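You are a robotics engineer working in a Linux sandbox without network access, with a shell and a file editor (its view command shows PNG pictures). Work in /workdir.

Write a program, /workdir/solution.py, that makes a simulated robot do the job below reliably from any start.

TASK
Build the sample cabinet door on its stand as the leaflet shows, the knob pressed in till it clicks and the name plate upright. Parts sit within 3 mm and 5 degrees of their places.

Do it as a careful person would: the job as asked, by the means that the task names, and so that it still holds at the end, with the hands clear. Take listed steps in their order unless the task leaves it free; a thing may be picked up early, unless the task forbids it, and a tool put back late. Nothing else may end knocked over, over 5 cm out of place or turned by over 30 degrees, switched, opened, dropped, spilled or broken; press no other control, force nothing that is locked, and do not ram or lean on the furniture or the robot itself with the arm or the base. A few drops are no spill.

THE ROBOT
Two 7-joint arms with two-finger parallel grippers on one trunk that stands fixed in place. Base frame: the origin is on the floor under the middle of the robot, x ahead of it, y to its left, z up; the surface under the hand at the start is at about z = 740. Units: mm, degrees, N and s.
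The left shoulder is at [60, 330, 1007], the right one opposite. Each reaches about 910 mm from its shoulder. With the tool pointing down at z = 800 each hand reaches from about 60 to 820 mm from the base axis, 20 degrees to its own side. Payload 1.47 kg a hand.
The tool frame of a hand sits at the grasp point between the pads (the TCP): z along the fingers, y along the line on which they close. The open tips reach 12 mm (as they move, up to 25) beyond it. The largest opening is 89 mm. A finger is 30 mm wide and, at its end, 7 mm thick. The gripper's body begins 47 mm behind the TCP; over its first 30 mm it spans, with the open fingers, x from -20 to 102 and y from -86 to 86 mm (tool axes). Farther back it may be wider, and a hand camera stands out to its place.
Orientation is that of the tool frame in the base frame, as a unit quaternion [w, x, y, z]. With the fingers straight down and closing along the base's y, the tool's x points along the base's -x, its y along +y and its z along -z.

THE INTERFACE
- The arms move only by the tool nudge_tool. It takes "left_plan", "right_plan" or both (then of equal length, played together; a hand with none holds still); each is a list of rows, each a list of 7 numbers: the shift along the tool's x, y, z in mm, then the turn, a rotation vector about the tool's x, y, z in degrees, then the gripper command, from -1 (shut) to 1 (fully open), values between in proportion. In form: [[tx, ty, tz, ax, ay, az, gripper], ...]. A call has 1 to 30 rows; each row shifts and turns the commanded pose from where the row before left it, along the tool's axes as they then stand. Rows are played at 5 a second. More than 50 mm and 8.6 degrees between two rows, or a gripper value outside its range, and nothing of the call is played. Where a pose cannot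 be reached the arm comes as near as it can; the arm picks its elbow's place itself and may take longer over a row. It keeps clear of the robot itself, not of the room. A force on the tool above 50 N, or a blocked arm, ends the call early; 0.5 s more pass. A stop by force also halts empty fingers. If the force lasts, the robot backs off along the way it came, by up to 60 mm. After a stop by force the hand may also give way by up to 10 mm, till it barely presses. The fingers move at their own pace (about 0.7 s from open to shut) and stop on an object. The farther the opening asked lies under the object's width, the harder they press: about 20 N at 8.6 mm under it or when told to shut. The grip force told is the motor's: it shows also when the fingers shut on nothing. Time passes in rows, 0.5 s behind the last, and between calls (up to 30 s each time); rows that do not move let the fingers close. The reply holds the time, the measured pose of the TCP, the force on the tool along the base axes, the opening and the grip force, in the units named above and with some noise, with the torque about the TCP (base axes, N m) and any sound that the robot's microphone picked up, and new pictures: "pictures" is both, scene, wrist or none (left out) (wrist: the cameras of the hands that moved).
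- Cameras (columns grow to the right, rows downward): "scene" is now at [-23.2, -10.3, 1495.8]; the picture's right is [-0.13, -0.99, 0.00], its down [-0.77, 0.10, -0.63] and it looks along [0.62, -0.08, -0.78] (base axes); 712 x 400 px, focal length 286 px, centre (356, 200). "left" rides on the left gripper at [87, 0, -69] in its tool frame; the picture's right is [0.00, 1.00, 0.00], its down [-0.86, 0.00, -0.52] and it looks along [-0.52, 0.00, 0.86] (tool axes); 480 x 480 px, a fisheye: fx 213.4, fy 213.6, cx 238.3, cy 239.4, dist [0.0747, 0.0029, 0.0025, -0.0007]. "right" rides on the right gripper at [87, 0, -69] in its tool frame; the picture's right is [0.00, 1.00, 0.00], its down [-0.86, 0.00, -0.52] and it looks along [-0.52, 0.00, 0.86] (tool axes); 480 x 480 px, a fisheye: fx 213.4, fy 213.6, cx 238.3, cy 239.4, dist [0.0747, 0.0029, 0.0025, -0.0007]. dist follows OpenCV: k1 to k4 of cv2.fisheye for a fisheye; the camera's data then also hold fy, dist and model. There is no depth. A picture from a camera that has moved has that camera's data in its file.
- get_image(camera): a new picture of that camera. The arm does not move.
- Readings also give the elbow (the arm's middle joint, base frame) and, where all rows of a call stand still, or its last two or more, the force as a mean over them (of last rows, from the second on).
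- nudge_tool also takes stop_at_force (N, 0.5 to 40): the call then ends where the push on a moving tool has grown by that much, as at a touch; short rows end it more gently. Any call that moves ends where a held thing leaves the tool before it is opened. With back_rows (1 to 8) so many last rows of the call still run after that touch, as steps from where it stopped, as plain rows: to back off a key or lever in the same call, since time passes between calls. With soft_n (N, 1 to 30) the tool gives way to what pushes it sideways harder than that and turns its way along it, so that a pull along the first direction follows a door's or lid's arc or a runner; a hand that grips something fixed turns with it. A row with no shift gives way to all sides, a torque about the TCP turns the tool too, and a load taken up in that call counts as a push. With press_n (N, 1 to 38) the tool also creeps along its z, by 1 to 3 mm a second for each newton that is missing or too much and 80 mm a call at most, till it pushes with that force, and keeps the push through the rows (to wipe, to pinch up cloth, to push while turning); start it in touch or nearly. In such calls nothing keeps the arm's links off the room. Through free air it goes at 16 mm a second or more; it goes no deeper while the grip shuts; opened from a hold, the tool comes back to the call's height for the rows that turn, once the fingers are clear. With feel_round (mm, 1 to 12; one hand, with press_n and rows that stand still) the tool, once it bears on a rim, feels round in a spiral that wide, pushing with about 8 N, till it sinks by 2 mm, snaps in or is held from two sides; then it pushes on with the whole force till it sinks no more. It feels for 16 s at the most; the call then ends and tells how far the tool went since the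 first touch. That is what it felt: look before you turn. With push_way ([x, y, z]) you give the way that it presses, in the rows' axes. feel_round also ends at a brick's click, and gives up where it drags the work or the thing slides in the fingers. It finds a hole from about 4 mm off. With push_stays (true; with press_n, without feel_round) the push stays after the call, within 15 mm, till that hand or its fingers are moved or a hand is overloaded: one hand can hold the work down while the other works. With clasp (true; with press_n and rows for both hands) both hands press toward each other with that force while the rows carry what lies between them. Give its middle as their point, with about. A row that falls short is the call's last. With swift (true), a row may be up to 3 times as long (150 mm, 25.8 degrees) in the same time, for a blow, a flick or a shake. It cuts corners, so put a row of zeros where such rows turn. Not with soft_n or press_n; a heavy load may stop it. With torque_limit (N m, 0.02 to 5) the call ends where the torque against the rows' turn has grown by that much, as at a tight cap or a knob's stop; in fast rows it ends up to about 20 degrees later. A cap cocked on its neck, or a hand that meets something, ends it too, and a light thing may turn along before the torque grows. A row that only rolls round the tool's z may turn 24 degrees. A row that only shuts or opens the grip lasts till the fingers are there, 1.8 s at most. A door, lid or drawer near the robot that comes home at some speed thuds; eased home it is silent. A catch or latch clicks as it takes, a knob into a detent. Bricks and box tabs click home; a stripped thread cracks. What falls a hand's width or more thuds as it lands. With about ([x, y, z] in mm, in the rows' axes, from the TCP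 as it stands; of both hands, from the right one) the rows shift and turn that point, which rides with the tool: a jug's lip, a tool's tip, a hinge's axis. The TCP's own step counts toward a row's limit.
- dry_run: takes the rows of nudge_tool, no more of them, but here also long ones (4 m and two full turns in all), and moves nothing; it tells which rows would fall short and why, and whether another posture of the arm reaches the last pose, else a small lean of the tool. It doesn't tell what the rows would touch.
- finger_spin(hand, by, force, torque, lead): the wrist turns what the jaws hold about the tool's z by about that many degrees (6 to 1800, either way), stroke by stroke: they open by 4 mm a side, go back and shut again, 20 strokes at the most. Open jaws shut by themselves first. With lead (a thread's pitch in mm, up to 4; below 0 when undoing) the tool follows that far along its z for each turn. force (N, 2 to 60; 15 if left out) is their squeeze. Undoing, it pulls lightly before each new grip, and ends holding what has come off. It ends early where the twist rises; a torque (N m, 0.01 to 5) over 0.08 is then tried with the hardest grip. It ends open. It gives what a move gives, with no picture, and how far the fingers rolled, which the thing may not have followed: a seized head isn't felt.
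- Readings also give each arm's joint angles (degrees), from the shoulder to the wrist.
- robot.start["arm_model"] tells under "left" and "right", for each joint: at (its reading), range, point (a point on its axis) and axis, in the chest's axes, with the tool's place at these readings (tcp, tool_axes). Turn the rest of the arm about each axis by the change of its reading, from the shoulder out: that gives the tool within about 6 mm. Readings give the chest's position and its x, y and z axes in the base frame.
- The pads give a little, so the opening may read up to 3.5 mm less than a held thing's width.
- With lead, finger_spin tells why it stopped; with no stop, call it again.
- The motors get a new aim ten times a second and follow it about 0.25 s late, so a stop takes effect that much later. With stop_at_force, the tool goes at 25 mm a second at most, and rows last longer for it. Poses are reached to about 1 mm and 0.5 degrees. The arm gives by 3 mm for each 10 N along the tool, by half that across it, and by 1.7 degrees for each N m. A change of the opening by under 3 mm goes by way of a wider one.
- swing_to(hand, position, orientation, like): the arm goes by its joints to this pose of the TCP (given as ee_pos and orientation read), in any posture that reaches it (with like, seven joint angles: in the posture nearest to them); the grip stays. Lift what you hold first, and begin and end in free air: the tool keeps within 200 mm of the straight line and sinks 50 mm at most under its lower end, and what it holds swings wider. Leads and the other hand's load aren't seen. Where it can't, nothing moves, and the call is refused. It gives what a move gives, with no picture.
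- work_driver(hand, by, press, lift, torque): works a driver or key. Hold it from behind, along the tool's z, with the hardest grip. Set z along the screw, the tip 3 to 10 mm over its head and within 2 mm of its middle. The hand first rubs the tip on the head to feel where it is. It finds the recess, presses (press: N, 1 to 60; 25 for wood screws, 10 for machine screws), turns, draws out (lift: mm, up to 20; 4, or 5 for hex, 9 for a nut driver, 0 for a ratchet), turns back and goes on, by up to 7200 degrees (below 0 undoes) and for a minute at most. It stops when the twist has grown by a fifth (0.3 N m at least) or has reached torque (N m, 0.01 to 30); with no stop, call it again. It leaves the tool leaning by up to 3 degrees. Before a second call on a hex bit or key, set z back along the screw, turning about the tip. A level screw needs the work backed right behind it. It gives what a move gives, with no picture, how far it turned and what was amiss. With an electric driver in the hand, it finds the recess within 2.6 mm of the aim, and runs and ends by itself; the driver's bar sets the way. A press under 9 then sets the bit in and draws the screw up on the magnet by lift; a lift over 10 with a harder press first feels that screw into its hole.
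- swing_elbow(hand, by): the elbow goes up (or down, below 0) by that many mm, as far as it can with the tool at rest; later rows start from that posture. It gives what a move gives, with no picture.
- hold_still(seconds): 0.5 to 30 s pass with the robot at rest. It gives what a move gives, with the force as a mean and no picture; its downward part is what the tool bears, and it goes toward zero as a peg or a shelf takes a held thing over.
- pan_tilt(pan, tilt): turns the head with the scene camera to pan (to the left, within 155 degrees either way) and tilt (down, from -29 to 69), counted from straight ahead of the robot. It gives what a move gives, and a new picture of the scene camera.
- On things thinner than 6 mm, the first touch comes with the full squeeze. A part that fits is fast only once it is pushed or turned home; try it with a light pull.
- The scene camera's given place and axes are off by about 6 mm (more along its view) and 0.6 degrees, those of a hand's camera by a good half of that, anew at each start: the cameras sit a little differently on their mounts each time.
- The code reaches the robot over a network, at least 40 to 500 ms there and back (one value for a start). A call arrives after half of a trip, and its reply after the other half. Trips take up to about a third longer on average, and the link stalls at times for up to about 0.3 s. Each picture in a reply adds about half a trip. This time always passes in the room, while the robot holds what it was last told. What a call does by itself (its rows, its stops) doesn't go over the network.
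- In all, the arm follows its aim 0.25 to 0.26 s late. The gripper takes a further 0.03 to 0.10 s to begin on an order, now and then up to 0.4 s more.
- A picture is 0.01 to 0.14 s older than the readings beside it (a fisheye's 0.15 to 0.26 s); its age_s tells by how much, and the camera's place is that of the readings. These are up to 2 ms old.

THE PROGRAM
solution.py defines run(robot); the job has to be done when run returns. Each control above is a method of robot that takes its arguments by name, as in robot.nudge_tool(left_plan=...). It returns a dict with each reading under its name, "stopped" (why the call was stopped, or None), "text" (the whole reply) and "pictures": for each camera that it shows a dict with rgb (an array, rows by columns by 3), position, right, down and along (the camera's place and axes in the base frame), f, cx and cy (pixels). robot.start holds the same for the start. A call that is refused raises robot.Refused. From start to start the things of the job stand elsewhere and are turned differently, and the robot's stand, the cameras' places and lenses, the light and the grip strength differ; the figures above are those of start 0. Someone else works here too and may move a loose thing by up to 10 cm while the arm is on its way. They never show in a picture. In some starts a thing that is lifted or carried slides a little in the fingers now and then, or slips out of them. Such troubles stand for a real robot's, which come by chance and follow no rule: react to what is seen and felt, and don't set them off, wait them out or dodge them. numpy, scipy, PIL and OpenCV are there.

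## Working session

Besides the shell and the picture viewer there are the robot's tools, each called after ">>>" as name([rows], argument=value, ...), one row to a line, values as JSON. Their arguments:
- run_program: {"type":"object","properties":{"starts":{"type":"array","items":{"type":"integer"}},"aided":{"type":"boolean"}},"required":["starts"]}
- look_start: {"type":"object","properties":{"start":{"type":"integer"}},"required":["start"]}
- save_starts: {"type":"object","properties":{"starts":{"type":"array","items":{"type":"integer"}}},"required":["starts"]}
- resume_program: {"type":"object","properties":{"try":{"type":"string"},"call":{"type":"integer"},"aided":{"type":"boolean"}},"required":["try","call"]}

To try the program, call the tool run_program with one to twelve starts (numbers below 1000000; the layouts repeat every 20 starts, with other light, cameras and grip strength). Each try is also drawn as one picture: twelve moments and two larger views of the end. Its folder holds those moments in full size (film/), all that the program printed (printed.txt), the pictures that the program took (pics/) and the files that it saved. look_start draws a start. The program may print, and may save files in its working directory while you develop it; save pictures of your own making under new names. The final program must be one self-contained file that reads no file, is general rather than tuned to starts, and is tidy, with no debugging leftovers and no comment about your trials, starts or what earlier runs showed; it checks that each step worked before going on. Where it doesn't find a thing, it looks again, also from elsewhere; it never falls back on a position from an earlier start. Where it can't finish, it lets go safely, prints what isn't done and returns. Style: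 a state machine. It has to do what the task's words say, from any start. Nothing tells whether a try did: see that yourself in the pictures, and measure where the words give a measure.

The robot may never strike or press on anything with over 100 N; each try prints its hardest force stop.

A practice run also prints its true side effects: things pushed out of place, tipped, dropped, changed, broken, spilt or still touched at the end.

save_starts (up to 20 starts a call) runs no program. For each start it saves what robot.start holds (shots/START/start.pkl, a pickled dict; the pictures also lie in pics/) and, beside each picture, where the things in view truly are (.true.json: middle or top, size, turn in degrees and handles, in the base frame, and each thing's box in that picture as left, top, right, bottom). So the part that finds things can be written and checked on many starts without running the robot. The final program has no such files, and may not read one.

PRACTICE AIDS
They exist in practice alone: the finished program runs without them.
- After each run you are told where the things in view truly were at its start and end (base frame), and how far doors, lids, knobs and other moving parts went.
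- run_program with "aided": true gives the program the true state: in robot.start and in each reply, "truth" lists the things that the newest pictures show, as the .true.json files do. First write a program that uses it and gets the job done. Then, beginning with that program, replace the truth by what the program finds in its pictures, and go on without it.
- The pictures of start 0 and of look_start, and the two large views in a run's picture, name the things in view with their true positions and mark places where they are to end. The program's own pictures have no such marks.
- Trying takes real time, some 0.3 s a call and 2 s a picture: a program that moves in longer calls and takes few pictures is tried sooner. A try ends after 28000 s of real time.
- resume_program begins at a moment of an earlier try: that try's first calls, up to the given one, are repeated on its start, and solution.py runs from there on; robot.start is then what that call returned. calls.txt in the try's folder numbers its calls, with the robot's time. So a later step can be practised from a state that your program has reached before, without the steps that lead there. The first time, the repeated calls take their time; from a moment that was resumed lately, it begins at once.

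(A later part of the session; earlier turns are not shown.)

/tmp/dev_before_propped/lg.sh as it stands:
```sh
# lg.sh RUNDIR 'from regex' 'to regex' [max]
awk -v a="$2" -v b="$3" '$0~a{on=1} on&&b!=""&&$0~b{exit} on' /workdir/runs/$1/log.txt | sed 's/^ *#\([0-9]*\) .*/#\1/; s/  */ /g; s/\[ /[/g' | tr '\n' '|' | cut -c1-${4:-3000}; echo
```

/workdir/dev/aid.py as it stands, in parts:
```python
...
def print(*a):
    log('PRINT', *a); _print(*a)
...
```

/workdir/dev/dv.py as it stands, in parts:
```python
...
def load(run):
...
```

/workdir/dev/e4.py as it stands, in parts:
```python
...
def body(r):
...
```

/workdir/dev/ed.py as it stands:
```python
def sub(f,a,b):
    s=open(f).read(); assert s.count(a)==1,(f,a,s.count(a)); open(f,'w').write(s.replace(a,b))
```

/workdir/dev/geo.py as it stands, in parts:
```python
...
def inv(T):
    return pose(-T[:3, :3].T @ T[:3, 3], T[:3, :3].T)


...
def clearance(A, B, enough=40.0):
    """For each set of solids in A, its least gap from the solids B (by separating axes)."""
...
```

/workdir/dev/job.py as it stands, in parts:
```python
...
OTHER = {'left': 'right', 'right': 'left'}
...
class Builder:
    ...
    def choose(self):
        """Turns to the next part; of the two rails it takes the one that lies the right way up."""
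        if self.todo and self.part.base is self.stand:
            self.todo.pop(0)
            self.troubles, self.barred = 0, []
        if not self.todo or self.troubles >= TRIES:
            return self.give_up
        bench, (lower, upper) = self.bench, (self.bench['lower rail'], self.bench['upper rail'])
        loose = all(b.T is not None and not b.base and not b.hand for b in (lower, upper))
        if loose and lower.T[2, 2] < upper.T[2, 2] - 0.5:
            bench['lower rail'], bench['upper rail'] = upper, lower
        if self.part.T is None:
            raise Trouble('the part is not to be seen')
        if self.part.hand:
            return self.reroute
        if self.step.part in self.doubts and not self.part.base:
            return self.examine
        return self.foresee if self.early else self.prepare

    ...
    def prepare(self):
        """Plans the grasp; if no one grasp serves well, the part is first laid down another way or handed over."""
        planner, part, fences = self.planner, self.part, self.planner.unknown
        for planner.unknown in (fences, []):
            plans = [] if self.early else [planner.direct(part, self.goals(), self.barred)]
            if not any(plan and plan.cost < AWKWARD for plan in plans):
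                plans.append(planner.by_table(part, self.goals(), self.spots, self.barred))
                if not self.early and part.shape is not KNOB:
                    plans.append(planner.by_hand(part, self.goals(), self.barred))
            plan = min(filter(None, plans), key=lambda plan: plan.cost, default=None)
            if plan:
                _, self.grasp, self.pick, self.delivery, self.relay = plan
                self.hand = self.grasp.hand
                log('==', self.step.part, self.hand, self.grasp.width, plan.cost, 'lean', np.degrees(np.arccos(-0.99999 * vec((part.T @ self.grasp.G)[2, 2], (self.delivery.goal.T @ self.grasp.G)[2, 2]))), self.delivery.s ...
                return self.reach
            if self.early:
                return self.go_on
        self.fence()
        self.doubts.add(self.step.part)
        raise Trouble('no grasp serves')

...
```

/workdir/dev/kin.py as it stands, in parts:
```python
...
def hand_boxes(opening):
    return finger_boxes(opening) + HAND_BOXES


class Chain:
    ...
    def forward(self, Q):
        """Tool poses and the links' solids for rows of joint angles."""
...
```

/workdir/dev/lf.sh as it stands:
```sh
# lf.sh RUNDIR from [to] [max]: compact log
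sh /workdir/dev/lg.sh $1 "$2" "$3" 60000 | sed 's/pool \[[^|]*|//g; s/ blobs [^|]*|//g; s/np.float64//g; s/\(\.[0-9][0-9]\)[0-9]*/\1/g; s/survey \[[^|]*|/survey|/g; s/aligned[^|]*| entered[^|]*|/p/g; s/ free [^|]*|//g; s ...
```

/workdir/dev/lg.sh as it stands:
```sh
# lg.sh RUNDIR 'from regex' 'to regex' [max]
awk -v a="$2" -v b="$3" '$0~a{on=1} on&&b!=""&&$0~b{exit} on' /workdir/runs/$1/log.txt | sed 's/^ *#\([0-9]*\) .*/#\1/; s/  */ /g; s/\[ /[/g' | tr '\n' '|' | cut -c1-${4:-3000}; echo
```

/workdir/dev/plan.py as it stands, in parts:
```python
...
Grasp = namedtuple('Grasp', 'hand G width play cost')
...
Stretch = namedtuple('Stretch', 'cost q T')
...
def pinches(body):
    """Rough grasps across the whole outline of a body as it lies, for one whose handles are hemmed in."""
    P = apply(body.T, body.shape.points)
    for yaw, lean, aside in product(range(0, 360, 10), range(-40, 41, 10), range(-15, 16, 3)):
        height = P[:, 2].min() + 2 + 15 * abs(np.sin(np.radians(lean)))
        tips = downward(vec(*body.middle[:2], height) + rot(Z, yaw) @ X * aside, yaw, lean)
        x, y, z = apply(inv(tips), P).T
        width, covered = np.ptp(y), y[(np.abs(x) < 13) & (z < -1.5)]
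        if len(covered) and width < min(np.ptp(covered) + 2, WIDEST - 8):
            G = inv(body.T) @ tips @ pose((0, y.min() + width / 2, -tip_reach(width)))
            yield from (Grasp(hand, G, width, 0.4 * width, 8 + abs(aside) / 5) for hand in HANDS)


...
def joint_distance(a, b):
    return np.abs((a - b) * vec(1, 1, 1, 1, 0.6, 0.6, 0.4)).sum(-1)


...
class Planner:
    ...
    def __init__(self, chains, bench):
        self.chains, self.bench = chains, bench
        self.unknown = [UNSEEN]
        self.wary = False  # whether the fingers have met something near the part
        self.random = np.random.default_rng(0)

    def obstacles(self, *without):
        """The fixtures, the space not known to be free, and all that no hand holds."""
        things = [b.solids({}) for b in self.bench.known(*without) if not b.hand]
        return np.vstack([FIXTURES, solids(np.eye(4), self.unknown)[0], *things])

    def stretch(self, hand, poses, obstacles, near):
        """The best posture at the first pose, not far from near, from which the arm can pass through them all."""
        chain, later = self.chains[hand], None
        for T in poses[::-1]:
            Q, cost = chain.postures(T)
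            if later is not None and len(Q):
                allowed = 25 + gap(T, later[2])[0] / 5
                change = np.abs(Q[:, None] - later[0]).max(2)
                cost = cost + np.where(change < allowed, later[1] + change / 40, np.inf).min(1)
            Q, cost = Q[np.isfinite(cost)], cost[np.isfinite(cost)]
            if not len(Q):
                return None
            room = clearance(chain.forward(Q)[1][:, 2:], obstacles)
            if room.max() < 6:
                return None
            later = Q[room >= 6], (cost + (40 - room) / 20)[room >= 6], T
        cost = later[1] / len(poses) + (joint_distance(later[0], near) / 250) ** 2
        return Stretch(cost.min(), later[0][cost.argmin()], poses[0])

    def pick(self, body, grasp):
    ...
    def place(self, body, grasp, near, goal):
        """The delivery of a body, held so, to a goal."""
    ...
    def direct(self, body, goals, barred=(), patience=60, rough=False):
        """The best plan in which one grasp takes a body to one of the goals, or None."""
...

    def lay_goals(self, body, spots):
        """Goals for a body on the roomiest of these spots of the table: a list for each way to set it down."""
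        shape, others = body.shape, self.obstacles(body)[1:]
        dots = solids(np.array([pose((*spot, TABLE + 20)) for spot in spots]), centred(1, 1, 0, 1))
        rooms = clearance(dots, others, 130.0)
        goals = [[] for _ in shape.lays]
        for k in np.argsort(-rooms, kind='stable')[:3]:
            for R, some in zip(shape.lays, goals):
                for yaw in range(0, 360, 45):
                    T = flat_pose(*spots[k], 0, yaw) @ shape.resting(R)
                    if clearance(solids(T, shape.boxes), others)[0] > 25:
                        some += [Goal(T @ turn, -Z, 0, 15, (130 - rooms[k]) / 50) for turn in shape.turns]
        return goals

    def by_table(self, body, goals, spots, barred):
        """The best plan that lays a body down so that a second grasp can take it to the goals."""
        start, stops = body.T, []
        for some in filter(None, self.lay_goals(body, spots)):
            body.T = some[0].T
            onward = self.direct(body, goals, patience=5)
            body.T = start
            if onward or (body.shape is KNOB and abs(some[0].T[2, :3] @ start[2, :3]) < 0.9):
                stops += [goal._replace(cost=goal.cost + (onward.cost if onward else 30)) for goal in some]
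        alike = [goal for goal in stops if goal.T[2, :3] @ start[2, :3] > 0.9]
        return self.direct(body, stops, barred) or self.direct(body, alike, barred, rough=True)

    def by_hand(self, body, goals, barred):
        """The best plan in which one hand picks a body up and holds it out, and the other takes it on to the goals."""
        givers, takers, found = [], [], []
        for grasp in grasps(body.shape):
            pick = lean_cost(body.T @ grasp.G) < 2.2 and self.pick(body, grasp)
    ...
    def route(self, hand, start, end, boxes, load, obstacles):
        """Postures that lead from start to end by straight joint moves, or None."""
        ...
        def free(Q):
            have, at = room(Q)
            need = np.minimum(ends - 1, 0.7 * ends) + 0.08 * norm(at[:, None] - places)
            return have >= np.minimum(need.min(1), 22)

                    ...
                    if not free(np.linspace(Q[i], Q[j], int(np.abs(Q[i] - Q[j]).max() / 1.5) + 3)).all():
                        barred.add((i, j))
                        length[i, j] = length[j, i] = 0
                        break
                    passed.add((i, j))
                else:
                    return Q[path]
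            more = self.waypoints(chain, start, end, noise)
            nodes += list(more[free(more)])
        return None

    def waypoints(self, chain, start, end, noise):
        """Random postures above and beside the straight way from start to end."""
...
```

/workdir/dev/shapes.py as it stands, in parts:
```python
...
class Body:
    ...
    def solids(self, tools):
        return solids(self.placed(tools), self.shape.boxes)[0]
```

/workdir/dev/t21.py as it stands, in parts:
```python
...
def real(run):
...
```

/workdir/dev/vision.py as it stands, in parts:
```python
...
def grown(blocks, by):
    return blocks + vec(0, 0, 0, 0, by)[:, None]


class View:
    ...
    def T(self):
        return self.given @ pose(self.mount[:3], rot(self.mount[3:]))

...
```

```bash
cd /workdir/dev; for s in 9 16 5; do echo "--- $s"; sh lf.sh 041_start$s 'KNOB' '' 6000 | sed 's/ sag [^|]*|//g; s/|KNOB/\nKNOB/g'; done
```

```text
--- 9
KNOB [655.2 -181.9 758.1] 1.0 room 39.13|== FREE right 26 3 52 11.34 lean 30.0|#15| seen 0.54 0.32 0.68 55.06|#16| seen 0.62 0.45 0.55 77.17| grip 26.2 27.5| grip 26.2 28.0|#17| held [-0.4 0.4 -0.3] 0.47 [30, 19, 22]|#18| held [0.5 0. 0.4] 0.63 [40, 21, 30]|#19-#20
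KNOB [379.3 81. 749.1] 0.29 room 40.0|== WALL right 26.06 10.42 42.06 21.27 lean 0.26|#21| seen 1.46 0.99 0.7 53.23|#22| seen 1.02 1.14 0.7 67.58| grip 26.0 28.0| grip 26.0 27.7|#23| held [0.3 0.3 0.3] 0.61 [34, 33, 24]|#24| held [-0. 0.3 -0. ] 0.71 [38, 40, 26]|#25-#26
KNOB [515.7 -86.2 749.1] 0.29 room 2.15|== FREE left 26.77 10.71 42.77 29.96 lean 0.26|#27| seen 1.28 0.23 0.7 43.47|#28| seen 1.16 0.9 0.76 34.71| grip 26.8 27.9| grip 26.8 28.0|#29| held [0.3 0.3 0.3] 0.59 [37, 37, 36]|#30| held [0.3 0.1 0.3] 0.65 [42, 40, 35]|#31-#32
KNOB [341.4 119. 749.1] 0.29 room 40.0|== WALL right 39.05 15.62 55.05 22.48 lean 0.26|#33| seen 0.86 0.33 0.8 53.63|#34| seen 0.8 0.03 0.76 75.02| grip 27.5 1.6| grip 27.5 25.1|#35| held [-0.5 -0. -0.5] 0.12 [5, 7, 1]|#36| held [1. 0.2 1.1] 0.29 [12, 12, 11]|#37-#38
KNOB [628.7 -226.1 758.1] -1.0 room 7.76|NO PLAN|#39-#40
KNOB [628.3 -226.8 758.1] -1.0 room 7.32|NO PLAN|#41-#42
KNOB [628.1 -226.7 758.1] -1.0 room 7.1|NO PLAN|#43-#44
KNOB [628.4 -226.8 758.1] -1.0 room 7.45|NO PLAN|#45-#46
KNOB [628.5 -226.6 758.1] -1.0 room 7.5|NO PLAN|#47-#48
KNOB [628.4 -226.7 758.1] -1.0 room 7.39|NO PLAN|#49-#50
KNOB [628.4 -226.7 758.1] -1.0 room 7.36|NO PLAN|#51-#52
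KNOB [628.3 -226.5 758.1] -1.0 room 7.28|NO PLAN|

--- 16
KNOB [665. -153.6 758.1] 1.0 room 28.05|== FREE left 26 3 52 14.91 lean 45.0|#15| seen 1.65 0.49 0.79 43.41|#16| seen 0.59 0.78 0.84 56.0| grip 26.0 28.2| grip 26.0 28.0|#17| held [-0.3 0. -0.3] 0.71 [21, 21, 21]|#18| held [-0.6 0. -0.7] 0.77 [23, 23, 0]|#19-#20
KNOB [300.4 199.4 749.1] 0.29 room 40.0|== WALL right 39.82 15.93 55.82 25.59 lean 0.26|#21| seen 0.93 0.3 0.76 59.72|#22| seen 0.56 0.57 0.65 95.93| grip 39.1 27.1| grip 39.1 27.2|#23| held [-0.2 0.5 -0.1] 0.55 [45, 37, 35]|#24| held [-0.5 0.2 -0.4] 0.58 [43, 38, 29]|#25-#26
KNOB [499. -338.1 749.1] 0.29 room 3.19|== FREE right 40.49 16.2 56.49 30.76 lean 0.26|#27| seen 1.47 0.56 0.68 58.12|#28| seen 0.9 1.18 0.77 41.04| grip 41.2 27.5| grip 41.2 27.8|#29| held [-1.2 -0. -1.2] 0.53 [40, 43, 37]|#30| held [0.8 -0. 0.8] 0.52 [42, 25, 38]|#31-#32
KNOB [301.9 201.7 749.1] 0.29 room 40.0|== WALL right 28.14 11.26 44.14 24.24 lean 20.0|#33| seen 1.48 0.94 0.74 63.23|#34| seen 1.63 1.21 0.63 87.14| grip 27.3 27.8| grip 27.3 28.0|#35| held [-0.5 -0.1 -0.5] 0.35 [25, 25, 28]|#36| held [-1.8 -0.3 -1.7] 0.32 [21, 22, 18]|#37-#38
KNOB [646.6 -46.2 749.1] 0.29 room 1.53|== FREE right 40.07 16.03 56.07 37.12 lean 10.0|#39| seen 0.5 1.36 0.7 59.09|#40| seen 0.91 0.63 0.64 71.05| grip 39.9 28.2| grip 39.9 28.5|#41| held [0.2 0.2 0.2] 0.72 [51, 48, 51]|#42| held [0.2 -0.1 0.1] 0.68 [48, 48, 48]|#43-#44
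KNOB [302.7 199.7 749.1] 0.29 room 40.0|== WALL right 37.31 14.92 53.31 23.49 lean 0.26|#45| seen 0.71 0.15 0.83 57.54|#46| seen 0.41 0.22 0.82 74.49| grip 27.2 5.4| grip 27.2 26.1|#47| held [0.3 0.1 0.3] 0.23 [10, 9, 10]|#48| held [0.5 0.1 0.5] 0.22 [9, 11, 2]|#49-#50
KNOB [657.9 -112.7 749.1] 0.29 room 17.73|== WALL right 36.61 14.64 52.61 21.28 lean 0.26|#51| seen 0.72 0.86 0.68 57.21|#52| seen 0.89 0.38 0.68 77.05| grip 27.4 5.4| grip 26.8 26.0|#53| held [0. 0. 0.] 0.2 [9, 11, 10]|#54| held [0.6 0.1 0.6] 0.32 [15, 12, 10]|#55-#56
KNOB [653.8 -147.2 749.1] 0.29 room 14.63|== FREE right 26 3 42 12.24 lean 2.02|#57| seen 0.56 0.43 0.68 51.97|#58| seen 0.62 0.26 0.65 46.79| grip 26.2 27.6| grip 26.2 27.9|#59| held [0. 0. 0.] 0.69 [26, 26, 18]|PRINT trouble no ! nudge_tool 660.5 {'heard': 'thud, thud, thud, thud'}|

--- 5
KNOB [360.7 -3.3 758.1] 1.0 room 19.33|== FREE left 26 3 42 9.66 lean 30.0|#15| seen 0.48 0.48 0.71 55.19|#16| seen 0.16 0.06 0.57 77.73| grip 26.1 27.8| grip 26.1 27.9|#17| held [-0.2 0.1 -0.2] 0.5 [31, 26, 27]|#18| held [0.9 -0.3 0.8] 0.55 [34, 16, 29]|#19-#20
KNOB [300.6 280.6 749.1] 0.29 room 40.0|== WALL left 40.2 16.08 56.2 25.85 lean 10.0|#21| seen 0.78 0.15 0.72 57.92|#22| seen 0.66 0.62 0.66 84.69| grip 28.4 0.1| grip 26.0 28.0|#23| held [-1.2 0.1 -1.1] 0.2 [9, 8, 7]| REFUSED [71.4 -42.5 -44.4 147.8 118.9 -31.5 -23.3] [63.1 -19. -33.4 132. 79. -1.4 -30. ] [71.4 -42.5 -44.4 147.8 118.9 -31.5 -23.3] [15.4 -61.1 -20.3 134.6 -18.3 104.3 -119.4]|#24| held [1.8 -0.1 1.8] 0.18 [8, 5, 9]|#25-#26
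KNOB [517.1 18.6 758.1] 1.0 room 7.9|== FREE left 26 3 52 14.54 lean 15.0|#27| seen 3.45 0.98 0.56 38.65|#28| seen 2.82 0.56 0.45 47.36| grip 14.0 0.0|PRINT trouble the fingers did not shut on the part|#29-#34|  leaning ((0.70), (33.95)) ((0.58), (21.16))|survey|#35-#36
KNOB [518. 18.7 749.1] 0.29 room 2.16|== FREE left 26 3 42 10.46 lean 17.0|#37| seen 0.78 0.47 0.64 35.5|#38| seen 1.19 0.24 0.76 29.99| grip 26.0 27.4| grip 26.0 28.0|#39| held [-0.3 0.2 -0.2] 0.58 [33, 34, 20]|#40| held [0.3 -0. 0.2] 0.64 [36, 17, 21]|#41-#42
KNOB [301. 279.4 749.1] 0.29 room 40.0|== WALL left 38.46 15.38 54.46 22.87 lean 0.26|#43| seen 0.76 0.23 0.68 59.35|#44| seen 0.48 1.84 0.72 81.1| grip 26.4 1.4| grip 26.2 24.6|#45| held [-0.3 -0. -0.3] 0.24 [11, 11, 11]|#46| held [0.5 0.1 0.5] 0.2 [10, 6, 9]|#47-#48
KNOB [426.7 -140.4 758.1] -1.0 room 21.96|== FREE left 26 3 42 27.29 lean 0.26|#49| seen 85.82 5.75 0.78 48.79|PRINT trouble the part has been moved|#50-#53
KNOB [413.6 -58.2 758.1] -1.0 room 18.93|== FREE left 26 3 42 25.91 lean 0.26|#54| seen 2.52 0.61 0.87 48.01|#55| seen 0.94 0.34 0.72 52.53| grip 25.7 28.2| grip 25.7 28.1|#56| held [0.4 0. 0.5] 0.6 [29, 12, 29]|#57| held [0.8 0.2 0.8] 0.57 [26, 21, 26]|#58-#59
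KNOB [306.5 293.3 749.1] 0.29 room 40.0|== WALL right 31.09 12.44 47.09 27.02 lean 0.26|#60| seen 1.32 0.41 0.73 59.75|#61| seen 1.05 1.13 0.67 73.61| grip 27.6 27.9| grip 27.6 27.7|#62| held [-1.3 0.1 -1.3] 0.44 [22, 22, 6]|#63| held [-1.6 -0. -1.6] 0.5 [21, 25, 19]|#64-#65
KNOB [632.2 -216.3 749.1] 0.29 room 2.0|== FREE right 27.02 10.81 43.02 36.1 lean 0.26|#66| seen 1.36 0.76 0.7 42.84|#67| seen 1.37 0.38 0.72 42.73| grip 26.8 27.4| grip 26.8 27.4|#68| held [0.4 -0.1 0.4] 0.5 [29, 19, 29]|PRINT trouble no
```

```bash
cd /workdir/dev; tail -12 ../runs/041_start16/log.txt; cat > t40.py <<'E'
from t21 import *
run,k=sys.argv[1],int(sys.argv[2])
B,P,spots=real(run); V,m=load(run); v=V[k]; B2=v.bench(); P.bench=B=B2; P.unknown=[]
b=B['knob']; h=b.hand; q=v.raw['joints'][h]; o=OTHER[h]
g=Grasp(h,inv(b.T),26,3,0); print(h,q,v.tools[h][:3,3])
ch=P.chains; arm=np.vstack([solids(v.tools[o],hand_boxes(v.raw['opening'][o]))[0],ch[o].forward(v.raw['joints'][o])[1][0]])
O=np.vstack([P.obstacles(),grown(arm,10)])
found=sorted([d for d in (P.place(b,g,q,goal) for goal in sum(P.lay_goals(b,spots),[])) if d],key=lambda d:d.cost)
for d in found[:6]:
    tools,links=ch[h].forward([q,d.stretch.q]); t=time.time()
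    print(round(d.cost,1),d.goal.T[:3,3].round(),d.stretch.q.round(),clearance(np.hstack([links[:,2:],solids(tools,hand_boxes(26))]),O,25.),[None if (p:=P.route(h,q,d.stretch.q,hand_boxes(26),b,O)) is None else len(p) for _ in range(3)],'%.1fs'%(time.time()-t))
E
export OMP_NUM_THREADS=1; python3 t40.py 41.16 59; python3 t40.py 41.5 68
```

```text
     #57 right 624.0
  seen 0.56 0.43 0.68 51.97
     #58 right 630.6
  seen 0.62 0.26 0.65 46.79
  free [-0.17, -0.22, -0.04]
  grip 26.2 27.6
  grip 26.2 27.9
     #59 right 639.0
  held [0. 0. 0.] 0.69 [26, 26, 18]
  sag 0.05 0.73 
PRINT trouble no free route with the part
   ! nudge_tool 660.5 {'heard': 'thud, thud, thud, thud'}
right [ 153.5  -60.8 -114.    85.3  -55.4   73.2 -127.7] [ 640.3 -146.5  815.3]
7.3 [313. 213. 744.] [-162.  -53. -119.   99.  -50.   63. -129.] [19.3 25. ] [None, None, None] 32.8s
7.5 [318. 200. 744.] [-161.  -53. -120.   98.  -50.   61.  -84.] [19.3 25. ] [None, None, None] 31.7s
7.7 [353. 213. 744.] [-164.  -57. -117.   93.  -54.   67. -132.] [19.3 25. ] [None, None, None] 33.1s
7.8 [313. 187. 744.] [-163.  -59. -114.   96.  -58.   65.  -36.] [19.3 25. ] [None, None, None] 31.9s
7.8 [393. 213. 744.] [-166.  -63. -113.   87.  -59.   72. -135.] [19.3 25. ] [None, None, None] 33.2s
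7.8 [358. 200. 744.] [-163.  -58. -117.   93.  -54.   66.  -87.] [19.3 25. ] [None, None, None] 34.1s
right [ 141.2  -58.8 -111.4   95.2  -58.4   68.6 -145. ] [ 633.7 -213.4  811.2]
8.5 [273. 253. 744.] [-156.  -64. -112.   90.  -62.   70. -132.] [14.53 25.  ] [None, None, None] 30.7s
8.6 [278. 240. 744.] [-153.  -58. -120.   90.  -54.   65.  -90.] [14.53 25.  ] [None, None, None] 29.5s
8.8 [273. 227. 744.] [-153.  -59. -119.   90.  -55.   66.  -45.] [14.53 25.  ] [None, None, None] 28.2s
9.0 [260. 222. 744.] [-153.  -59. -119.   90.  -55.   66.    0.] [14.53 25.  ] [None, None, None] 30.5s
9.1 [273. 293. 744.] [-147.  -67. -115.   77.  -60.   73. -135.] [14.53 25.  ] [None, None, None] 27.3s
9.2 [247. 227. 744.] [-154.  -58. -119.   90.  -55.   65.   45.] [14.53 25.  ] [None, None, None] 31.3s
```

```bash
cd /workdir/dev; python3 - <<'E'
from ed import sub
sub('plan.py',"""        alike = [goal for goal in stops if goal.T[2, :3] @ start[2, :3] > 0.9]
        return self.direct(body, stops, barred) or self.direct(body, alike, barred, rough=True)
""","""        return self.direct(body, stops, barred)

    def by_pinch(self, body, spots, barred):
        \"\"\"The best plan that takes a body, roughly held and lying as it does, out to a roomier place.\"\"\"
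        return self.direct(body, self.lay_goals(body, spots, [body.T[:3, :3]])[0], barred, rough=True)
""")
sub('plan.py',"""    def lay_goals(self, body, spots):""","""    def lay_goals(self, body, spots, lays=None):""")
sub('plan.py',"""        shape, others = body.shape, self.obstacles(body)[1:]
""","""        shape, others, lays = body.shape, self.obstacles(body)[1:], lays or body.shape.lays
""")
sub('plan.py',"""        goals = [[] for _ in shape.lays]""","""        goals = [[] for _ in lays]""")
sub('plan.py',"""            for R, some in zip(shape.lays, goals):""","""            for R, some in zip(lays, goals):""")
sub('plan.py',"""0.4 * width, 8 + abs(aside) / 5)""","""0.4 * width, abs(aside) / 5)""")
sub('job.py',"""            plan = min(filter(None, plans), key=lambda plan: plan.cost, default=None)
""","""            plan = min(filter(None, plans), key=lambda plan: plan.cost, default=None)
            plan = plan or planner.by_pinch(part, self.spots, self.barred)
""")
sub('plan.py',"""        cost = later[1] / len(poses) + (joint_distance(later[0], near) / 250) ** 2
        return Stretch(cost.min(), later[0][cost.argmin()], poses[0])
""","""        Q, cost, _ = later
        cost = cost / len(poses) + (joint_distance(Q, near) / 250) ** 2 + 15 * (np.abs(Q[:, 0] - near[0]) > 220)
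        cost += sum(8 * (np.abs(Q - q)[:, :6].max(1) < 30) for arm, q in self.unreached if arm == hand)
        return Stretch(cost.min(), Q[cost.argmin()], poses[0])
""")
sub('plan.py',"""        self.random = np.random.default_rng(0)
""","""        self.unreached = []  # the arms' postures to which no route was found
        self.random = np.random.default_rng(0)
""")
sub('plan.py',"""            nodes += list(more[free(more)])
        return None
""","""            nodes += list(more[free(more)])
        self.unreached.append((hand, end))
        return None
""")
sub('job.py',"""            self.todo.pop(0)
            self.troubles, self.barred = 0, []
""","""            self.todo.pop(0)
            self.troubles, self.barred, self.planner.unreached = 0, [], []
""")
E
export OMP_NUM_THREADS=1; sed -i 's/found\[:6\]/found[:3]/' t40.py; python3 t40.py 41.16 59; python3 t40.py 41.5 68; sh lg.sh 040_start114 '== panel' '== upper' 5000;  sh lg.sh 040_start115 '== panel' '== upper' 5000
```

```text
right [ 153.5  -60.8 -114.    85.3  -55.4   73.2 -127.7] [ 640.3 -146.5  815.3]
8.4 [318. 200. 744.] [  75.   33.  -10.  101.   10.   47. -120.] [19.3 25. ] [2, 2, 2] 0.0s
8.6 [358. 200. 744.] [  65.   36.   -3.   96.    4.   49. -120.] [19.3 25. ] [2, 2, 2] 0.0s
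8.6 [313. 213. 744.] [  43.   35.   26.  101.  -19.   50. -147.] [19.3 25. ] [2, 2, 2] 0.0s
right [ 141.2  -58.8 -111.4   95.2  -58.4   68.6 -145. ] [ 633.7 -213.4  811.2]
9.8 [278. 240. 744.] [  76.   38.   -6.   93.    5.   49. -123.] [14.53 20.82] [2, 2, 2] 0.0s
10.0 [273. 227. 744.] [ 76.  38.  -6.  93.   5.  49. -78.] [14.53 22.66] [2, 2, 2] 0.0s
10.0 [273. 253. 744.] [  48.   42.   29.   93.  -24.   52. -150.] [14.53 25.  ] [2, 2, 2] 0.0s
== panel right 6 4.37 lean [15. 15.] 0.0 161 fence 2 t 362.6|#42| seen 0.9 0.09 0.93 252.53|#43| seen 0.08 0.17 0.9 224.1| free [0.23, 0.11, 0.12]| grip 6.1 26.9| grip 6.1 27.6|#44|#45| held [-0.2 0.5 -0. ] [0.2 0.1 0.2] 0.81 70.44 70.44 |#46|#47| held [-0.2 0.3 0.5] [0.2 0.3 0.1] 0.65 85.94 85.94 | door [-0.1 -0.1] -0.03 0.8 179.04|#48|#49| held [-0.1 0.1 0.6] [0.3 0.1 0. ] 0.66 69.76 69.76 | door [0.1 -0.1] 0.03 0.83 198.06| aligned [-0.7 -0.4 164.1] [-0.3, -0.9, -0.7]| entered [-2.1 -1. 152.2] [0.3, -0.2, -0.2]| on [0.4 -0.6 71.1] [-0.3, -0.2, -0.8]| on [-0.1 0.5 7.7] [0.4, 0.7, 0.1]| on [0.8 0.3 7.7] [0.1, 0.5, -0.1]| pressed [0.7 1.4 7.6] [-0.7, -1.1, 12.0]|PRINT panel: the part sticks in its joint|#50|#51| held [-0.7 0. 5.2] [0.5 1.2 0. ] 0.7 59.57 77.36 SLID| held [-0. -0.1 0.1] [0.2 -0. 0.1] 0.74 98.69 98.69 | door [0.3 0.2] -0.06 0.77 180.01|#52|#53| held [-0.1 -0. 0.1] [0.7 0.4 0.1] 0.7 92.33 92.33 | door [-0.1 0.1] 0.06 0.79 189.64| aligned [-0.1 -0.8 163.8] [-0.2, -0.7, -0.9]| entered [-0.9 -0.2 152.1] [-0.1, 0.5, -0.3]| on [-1. -2.1 72. ] [-0.1, 0.4, -0.2]| on [-1.3 -1.4 4. ] [0.2, 0.2, 0.8]| on [-1.7 -1.2 3.7] [-1.4, -1.0, 6.5]| pressed [-2.1 -0.2 3.5] [-0.6, -3.3, 12.4]|PRINT panel: the part sticks in its joint|#54|#55| held [0.1 0.2 0.8] [-0.2 -0.1 0.2] 0.71 94.37 94.37 | door [-0.5 -0.1] -0.15 0.82 208.25|#56|#57|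 held [-0.2 0.1 0.4] [0.1 0.3 0.3] 0.64 69.85 69.85 | door [0.6 0.2] 0.08 0.82 186.23| aligned [0.3 -0.9 163.6] [-1.2, -0.2, -0.6]| entered [0.3 -0.8 162.3] [-0.7, 0.7, 1.2]| aligned [-0.6 -0.1 164.4] [0.2, -0.5, -0.3]| entered [-0.3 0.1 150.7] [0.8, -0.3, -0.2]| on [0.6 0.3 71.6] [-0.8, -0.2, -0.6]| on [-0.4 1.2 3.3] [-1.5, 0.0, 3.5]| on [-0.6 2.2 3.2] [-1.6, -2.0, 9.7]| pressed [-0.2 2.9 2.6] [-2.1, -3.8, 11.8]|#58| sits 0.45 0.08 0.65 59.88|

== panel right 6 3.04 lean [15. 15.] 0.0 161 fence 2 t 409.1|#44| seen 0.54 0.11 0.93 255.65|#45| seen 0.27 0.27 0.82 237.84| free [-0.05, -0.13, 0.23]| grip 6.0 26.5| grip 6.0 26.2|#46|#47| held [0.9 0.8 -0.5] [0. -0. 0.1] 0.92 103.27 103.27 |#48|#49| held [-0.6 0.7 -1.7] [0.4 3.3 0.1] 0.66 50.8 78.11 SLID| held [-0.2 0.1 -0.2] [0.1 0. -0.2] 0.67 79.4 79.4 | door [0.2 0.3] 0.36 0.7 181.75|#50|#51| held [0.2 0.2 0.2] [-0.3 -0.1 0.4] 0.7 82.85 82.85 | door [-0.2 -0.3] -0.05 0.77 223.34| aligned [0.3 -0.2 164.3] [-0.4, 0.5, 0.0]| entered [0.9 0.3 158.3] [0.8, 0.1, 0.2]| aligned [0.1 -0.1 163.6] [0.2, 0.0, -0.3]| entered [-0.5 -1.2 158.1] [0.8, -0.6, 0.9]|#52|#53| held [1.6 0.1 1.6] [1.3 -5.5 0.1] 0.69 69.84 78.2 SLID| held [0. -0.1 0.1] [0.1 -0. 0.2] 0.7 79.38 79.38 | aligned [-1.2 0.9 163.7] [-0.3, 0.2, -0.9]| entered [-0.5 0.8 163. ] [-0.1, -1.5, 0.4]| aligned [0.3 -1.2 164.1] [-0.5, 0.6, -1.2]| entered [0.3 -2.1 159.1] [-0.3, 0.2, 1.3]| aligned [-1.1 1.7 164.7] [-0.3, 0.4, -0.4]| entered [-0.9 1.1 159.4] [-0.7, -0.4, 0.9]| aligned [0.1 0.3 164.5] [-0.3, -0.5, -1.6]| entered [-0. -0.1 163.2] [0.7, -0.3, 0.6]| aligned [0.9 -2. 164.3] [-0.2, -0.2, -0.2]| entered [0. -0.8 163. ] [0.5, -1.0, 0.9]| aligned [-0.3 1.3 163.8] [1.3, -0.2, -1.1]| entered [-0.2 1.3 162.8] [-0.6, -1.0, 0.7]|#54|#55| held [0.4 -0.1 -0.2] [0.7 0. -0. ] 0.68 76.74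 76.74 | aligned [2. -0.1 164. ] [0.1, 0.2, -0.1]| entered [2.5 -0. 162.7] [0.2, -0.7, -0.4]| aligned [-1.5 0.1 164.1] [-0.2, 0.4, 0.0]| entered [-0.7 -0.6 162.4] [-0.2, 0.0, 0.7]| aligned [1.5 1. 164.2] [-0.1, 0.2, -0.7]| entered [1.8 1.3 162.9] [0.3, 0.3, 0.3]| aligned [0.1 -1.2 164.3] [0.7, 0.0, -0.2]| entered [-0.6 -2. 159.4] [-0.5, 0.1, 0.5]| aligned [-2.5 0.4 164.1] [1.3, 0.2, -0.4]| entered [-2.4 0.4 159.5] [0.9, 0.2, 1.5]| aligned [1. 0.1 164.6] [-0.8, 0.4, -1.5]| entered [2.1 0.1 163.2] [0.0, 0.7, 0.1]|#56|#57| held [0.5 0.2 -0.1] [-0.5 -0. -0. ] 0.77 86.01 86.01 | aligned [-1.9 -0. 163.6] [0.0, 0.6, -0.1]| entered [-2.1 -0.5 158.9] [-0.1, -0.5, 1.0]| aligned [-0.5 1.9 163.4] [-0.4, -0.4, -1.6]| entered [-0.9 1.9 163.1] [0.2, 0.4, -0.2]| aligned [1.8 -3.1 164. ] [0.2, 0.6, -1.4]| entered [1.9 -1.6 150.2] [-0.3, -0.2, -0.2]| on [1.9 -3.6 71.2] [0.2, -0.2, -0.9]| on [2.1 -3.2 1.5] [0.0, 0.8, 3.1]| on [1.7 -3.5 1.2] [0.1, -1.3, 5.3]| pressed [-1.6 -3.7 0. ] [2.3, -1.5, 11.2]|#58| sits 0.76 0.17 0.71 60.0|
```

```bash
cd /workdir/dev; cat sh.py; export OMP_NUM_THREADS=1; S=2 CROP=620 python3 sh.py 40.115 48:panel 50:panel 54:panel 51:panel
```

```text
from dv import *
run=sys.argv[1]; V,m=load(run); ims=[]; crop=int(os.environ.get('CROP',0)); s=float(os.environ.get('S',1))
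for a in sys.argv[2:]:
    k,*names=a.split(':'); k=int(k); v=V[k]; settled(V,m); B=V[min(k+1,len(V)-1)].bench()
    bs=[b for n,b in B.items() if b.T is not None and any(x in n for x in names)]
    im=overlay(v,bs,s,crop or None,others=B.known()) if bs else overlay(v,[],s)
    cv2.putText(im,str(k),(4,16),0,0.5,(255,255,0)); ims.append(im)
save('/workdir/v.png',grid(ims,int(os.environ.get('C',3))))
```

View /workdir/v.png

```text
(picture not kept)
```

```bash
cd /workdir/dev; cat vision.py
```

```text
# ---------------------------------------------------------------- pictures and edge fitting

def grown(blocks, by):
    return blocks + vec(0, 0, 0, 0, by)[:, None]


class View:
    """One picture, its lens, where camera and hands were, and the robot's solids that stood in its way."""

    def __init__(self, data, mount, tools, blocks):
        self.mount, self.tools, self.blocks = mount, tools, blocks
        self.image = data['rgb'].astype(np.float32)
        self.light = 255 * (self.image / 255) ** 2.2
        self.given = pose(data['position'], np.column_stack([data['right'], data['down'], data['along']]))
        self.focal = vec(data['f'], data.get('fy', data['f']))
        self.centre = vec(data['cx'], data['cy'])
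        self.dist = data.get('dist')

    @property
    def T(self):
        return self.given @ pose(self.mount[:3], rot(self.mount[3:]))

    def pixel(self, C):
        """Pixels of points given in the camera's frame."""
        if self.dist is None:
            return self.centre + self.focal * C[..., :2] / np.maximum(C[..., 2:], 1.0)
        r = np.hypot(C[..., 0], C[..., 1]) + 1e-9
        a = np.arctan2(r, C[..., 2])
        k, s = self.dist, a * a
        scale = a * (1 + s * (k[0] + s * (k[1] + s * (k[2] + s * k[3])))) / r
        return self.centre + self.focal * C[..., :2] * scale[..., None]

    def project(self, P):
        return self.pixel(apply(inv(self.T), P))

    def inside(self, uv):
        """Which pixels show the room; a hand camera has a round picture with the palm at its foot."""
        h, w = self.image.shape[:2]
        ok = (uv > 3).all(-1) & (uv[..., 0] < w - 4) & (uv[..., 1] < h - 4)
        if self.dist is not None:
            ok &= (norm(uv - self.centre) < 258) & (uv[..., 1] < 362)
        return ok

    def sample(self, uv, image=None):
        image = self.image if image is None else image
        grid = uv.reshape(-1, uv.shape[-2], 2).astype(np.float32)
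        out = cv2.remap(image, grid, None, cv2.INTER_LINEAR, borderMode=cv2.BORDER_REPLICATE)
        return out.reshape(uv.shape[:-1] + image.shape[2:])

    def visible(self, P, bodies=()):
        """Which points are in the picture and hidden neither by these bodies nor by the robot."""
        blocks = [grown(self.blocks, 1.5)] + [grown(b.solids(self.tools), -0.15) for b in bodies]
        ok = self.inside(self.project(P))
        ok[ok] = unhidden(self.T[:3, 3], P[ok], np.vstack(blocks))
        return ok

    def on_outline(self, P, ways, body):
        """Which points of a body's edges have the background on one side of them."""
        eye, blocks = self.T[:3, 3], body.solids(self.tools)
        aside = 1.3 * unit(np.cross(P - eye, ways))
        return unhidden(eye, 2 * (P + aside) - eye, blocks) | unhidden(eye, 2 * (P - aside) - eye, blocks)


class Track:
    """The edges found in one view near those of one body."""

    KEPT = 3

    def __init__(self, view, body, others, reach):
        self.view, self.body = view, body
        shape, T = body.shape, body.placed(view.tools)
        P = apply(T, shape.points)
        uv = view.project(P)
        way = view.project(P + shape.ways @ T[:3, :3].T) - uv
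        size = norm(way)
        ok = view.visible(P, [body] + [b for b in others if b is not body]) & (size > 0.12)
        dark = shape.tones[0] == BLACK
        if dark:
            ok &= view.on_outline(P, shape.ways @ T[:3, :3].T, body)
        self.points, uv, way = shape.points[ok], uv[ok], unit(way[ok])
        self.weight = np.minimum(size[ok] * shape.spacing[ok] / 3, 1.0)
        self.normal = np.column_stack([-way[:, 1], way[:, 0]])
        if not ok.any():
            return
        self.zoom = view.focal[0] / norm(P[ok] - view.T[:3, 3]).mean()
        steps = np.arange(-reach - 1.5, reach + 1.51, 0.5)
        line = uv[:, None] + steps[:, None] * self.normal[:, None]
        profile = np.mean([view.sample(line + s * way[:, None], view.light) for s in (-1.5, -0.5, 0.5, 1.5)], axis=0)
        slope = norm(profile[:, 3:] - profile[:, :-3])
        level = norm(profile[:, 3:] + profile[:, :-3]) / 2
        steps = (steps[3:] + steps[:-3]) / 2
        a, b, c = slope[:, :-2], slope[:, 1:-1], slope[:, 2:]
        contrast = np.where((b > a) & (b >= c), 0.45 * b / (level[:, 1:-1] + (0.6 if dark else 10)), 0)
        place = steps[1:-1] + 0.25 * (a - c) / np.minimum(a - 2 * b + c, -1e-6)
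        best = np.argsort(-contrast, axis=1)[:, :self.KEPT]
        contrast = np.take_along_axis(contrast, best, 1)
        self.strength = np.clip((contrast - 0.025) / 0.1, 0, 1) * np.sqrt(contrast / (contrast[:, :1] + 1e-6))
        self.found = np.take_along_axis(place, best, 1) + (uv * self.normal).sum(1)[:, None]

    def linearise(self, scale):
        """Misses (px), weights, and their slopes by the body's and the camera's six motions."""
        view = self.view
        M = inv(view.T) @ self.body.placed(view.tools)
        C = apply(M, self.points)
        at = (view.pixel(C) * self.normal).sum(1)
        slope = np.column_stack([((view.pixel(C + 0.1 * e) * self.normal).sum(1) - at) * 10 for e in (X, Y, Z)])
        misses = self.found - at[:, None]
        weights = self.strength / (1 + (misses / scale) ** 2) ** 2
        pick = weights.argmax(1)[:, None]
        own = slope @ M[:3, :3]
        by_body = np.hstack([own, np.radians(np.cross(self.points, own))])
        by_camera = -np.hstack([slope, np.radians(np.cross(C, slope))])
        miss, weight = np.take_along_axis(misses, pick, 1)[:, 0], np.take_along_axis(weights, pick, 1)[:, 0]
        return miss, weight * self.weight, by_body, by_camera


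def fit(jobs, others=(), reaches=(6, 3, 2), mounts=()):
    """Moves bodies (and camera mounts) till their edges lie on those in the pictures.

    jobs: (body, views, motions); the columns of motions are the likely moves of the body in its own frame.
    """
    mount_moves = np.diag([3.0, 3.0, 4.0, 0.4, 0.4, 0.4])
    edges = np.cumsum([0] + [m.shape[1] for _, _, m in jobs] + [6] * len(mounts))
    spans = [slice(a, b) for a, b in zip(edges, edges[1:])]
    total = np.concatenate([np.zeros(edges[len(jobs)])] + [mount / np.diag(mount_moves) for mount in mounts])
    others = list(others) + [b for b, _, _ in jobs if b not in others]
    for reach in reaches:
        tracks = [(k, Track(v, b, others, reach)) for k, (b, views, _) in enumerate(jobs) for v in views]
        tracks = [(k, t) for k, t in tracks if len(t.points)]
        for scale in (reach * 0.7, reach * 0.5, reach * 0.4, reach * 0.4):
            H, g = np.eye(len(total)), -total
            for k, track in tracks:
                miss, weight, by_body, by_camera = track.linearise(scale)
                J = np.zeros((len(miss), len(total)))
                J[:, spans[k]] = by_body @ jobs[k][2]
                for mount, span in zip(mounts, spans[len(jobs):]):
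                    if mount is track.view.mount:
                        J[:, span] = by_camera @ mount_moves
                weight = weight / scale ** 2
                H, g = H + J.T @ (J * weight[:, None]), g + J.T @ (weight * miss)
            step = np.linalg.solve(H, g)
            total = total + step
            for (body, _, motions), span in zip(jobs, spans):
                move = motions @ step[span]
                body.T = body.T @ pose(move[:3], rot(move[3:]))
            for mount, span in zip(mounts, spans[len(jobs):]):
                mount += mount_moves @ step[span]
    for k, (body, _, _) in enumerate(jobs):
        mine = [t for n, t in tracks if n == k]
        body.seen = sum(t.weight.sum() for t in mine)
        body.found = sum(t.linearise(max(1.5, 1.1 * t.zoom))[1].sum() for t in mine)


def moves(T, shift, turn, centre=None):
    """Likely motions of a body at T: mm along and degrees about the axes of the frame that T is given in."""
    R, arm = T[:3, :3].T, np.zeros(3) if centre is None else T[:3, 3] - centre
    columns = [np.r_[R @ e, 0, 0, 0] * s for e, s in zip((X, Y, Z), shift) if s]
    columns += [np.r_[R @ np.radians(np.cross(e, arm)), R @ e] * a for e, a in zip((X, Y, Z), turn) if a]
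    return np.column_stack(columns)


def table_moves(body, shift=10.0, turn=6.0):
    """Likely motions of a body that rests on something level."""
    return moves(body.T, (shift, shift, 0), (0, 0, turn), body.middle)
```

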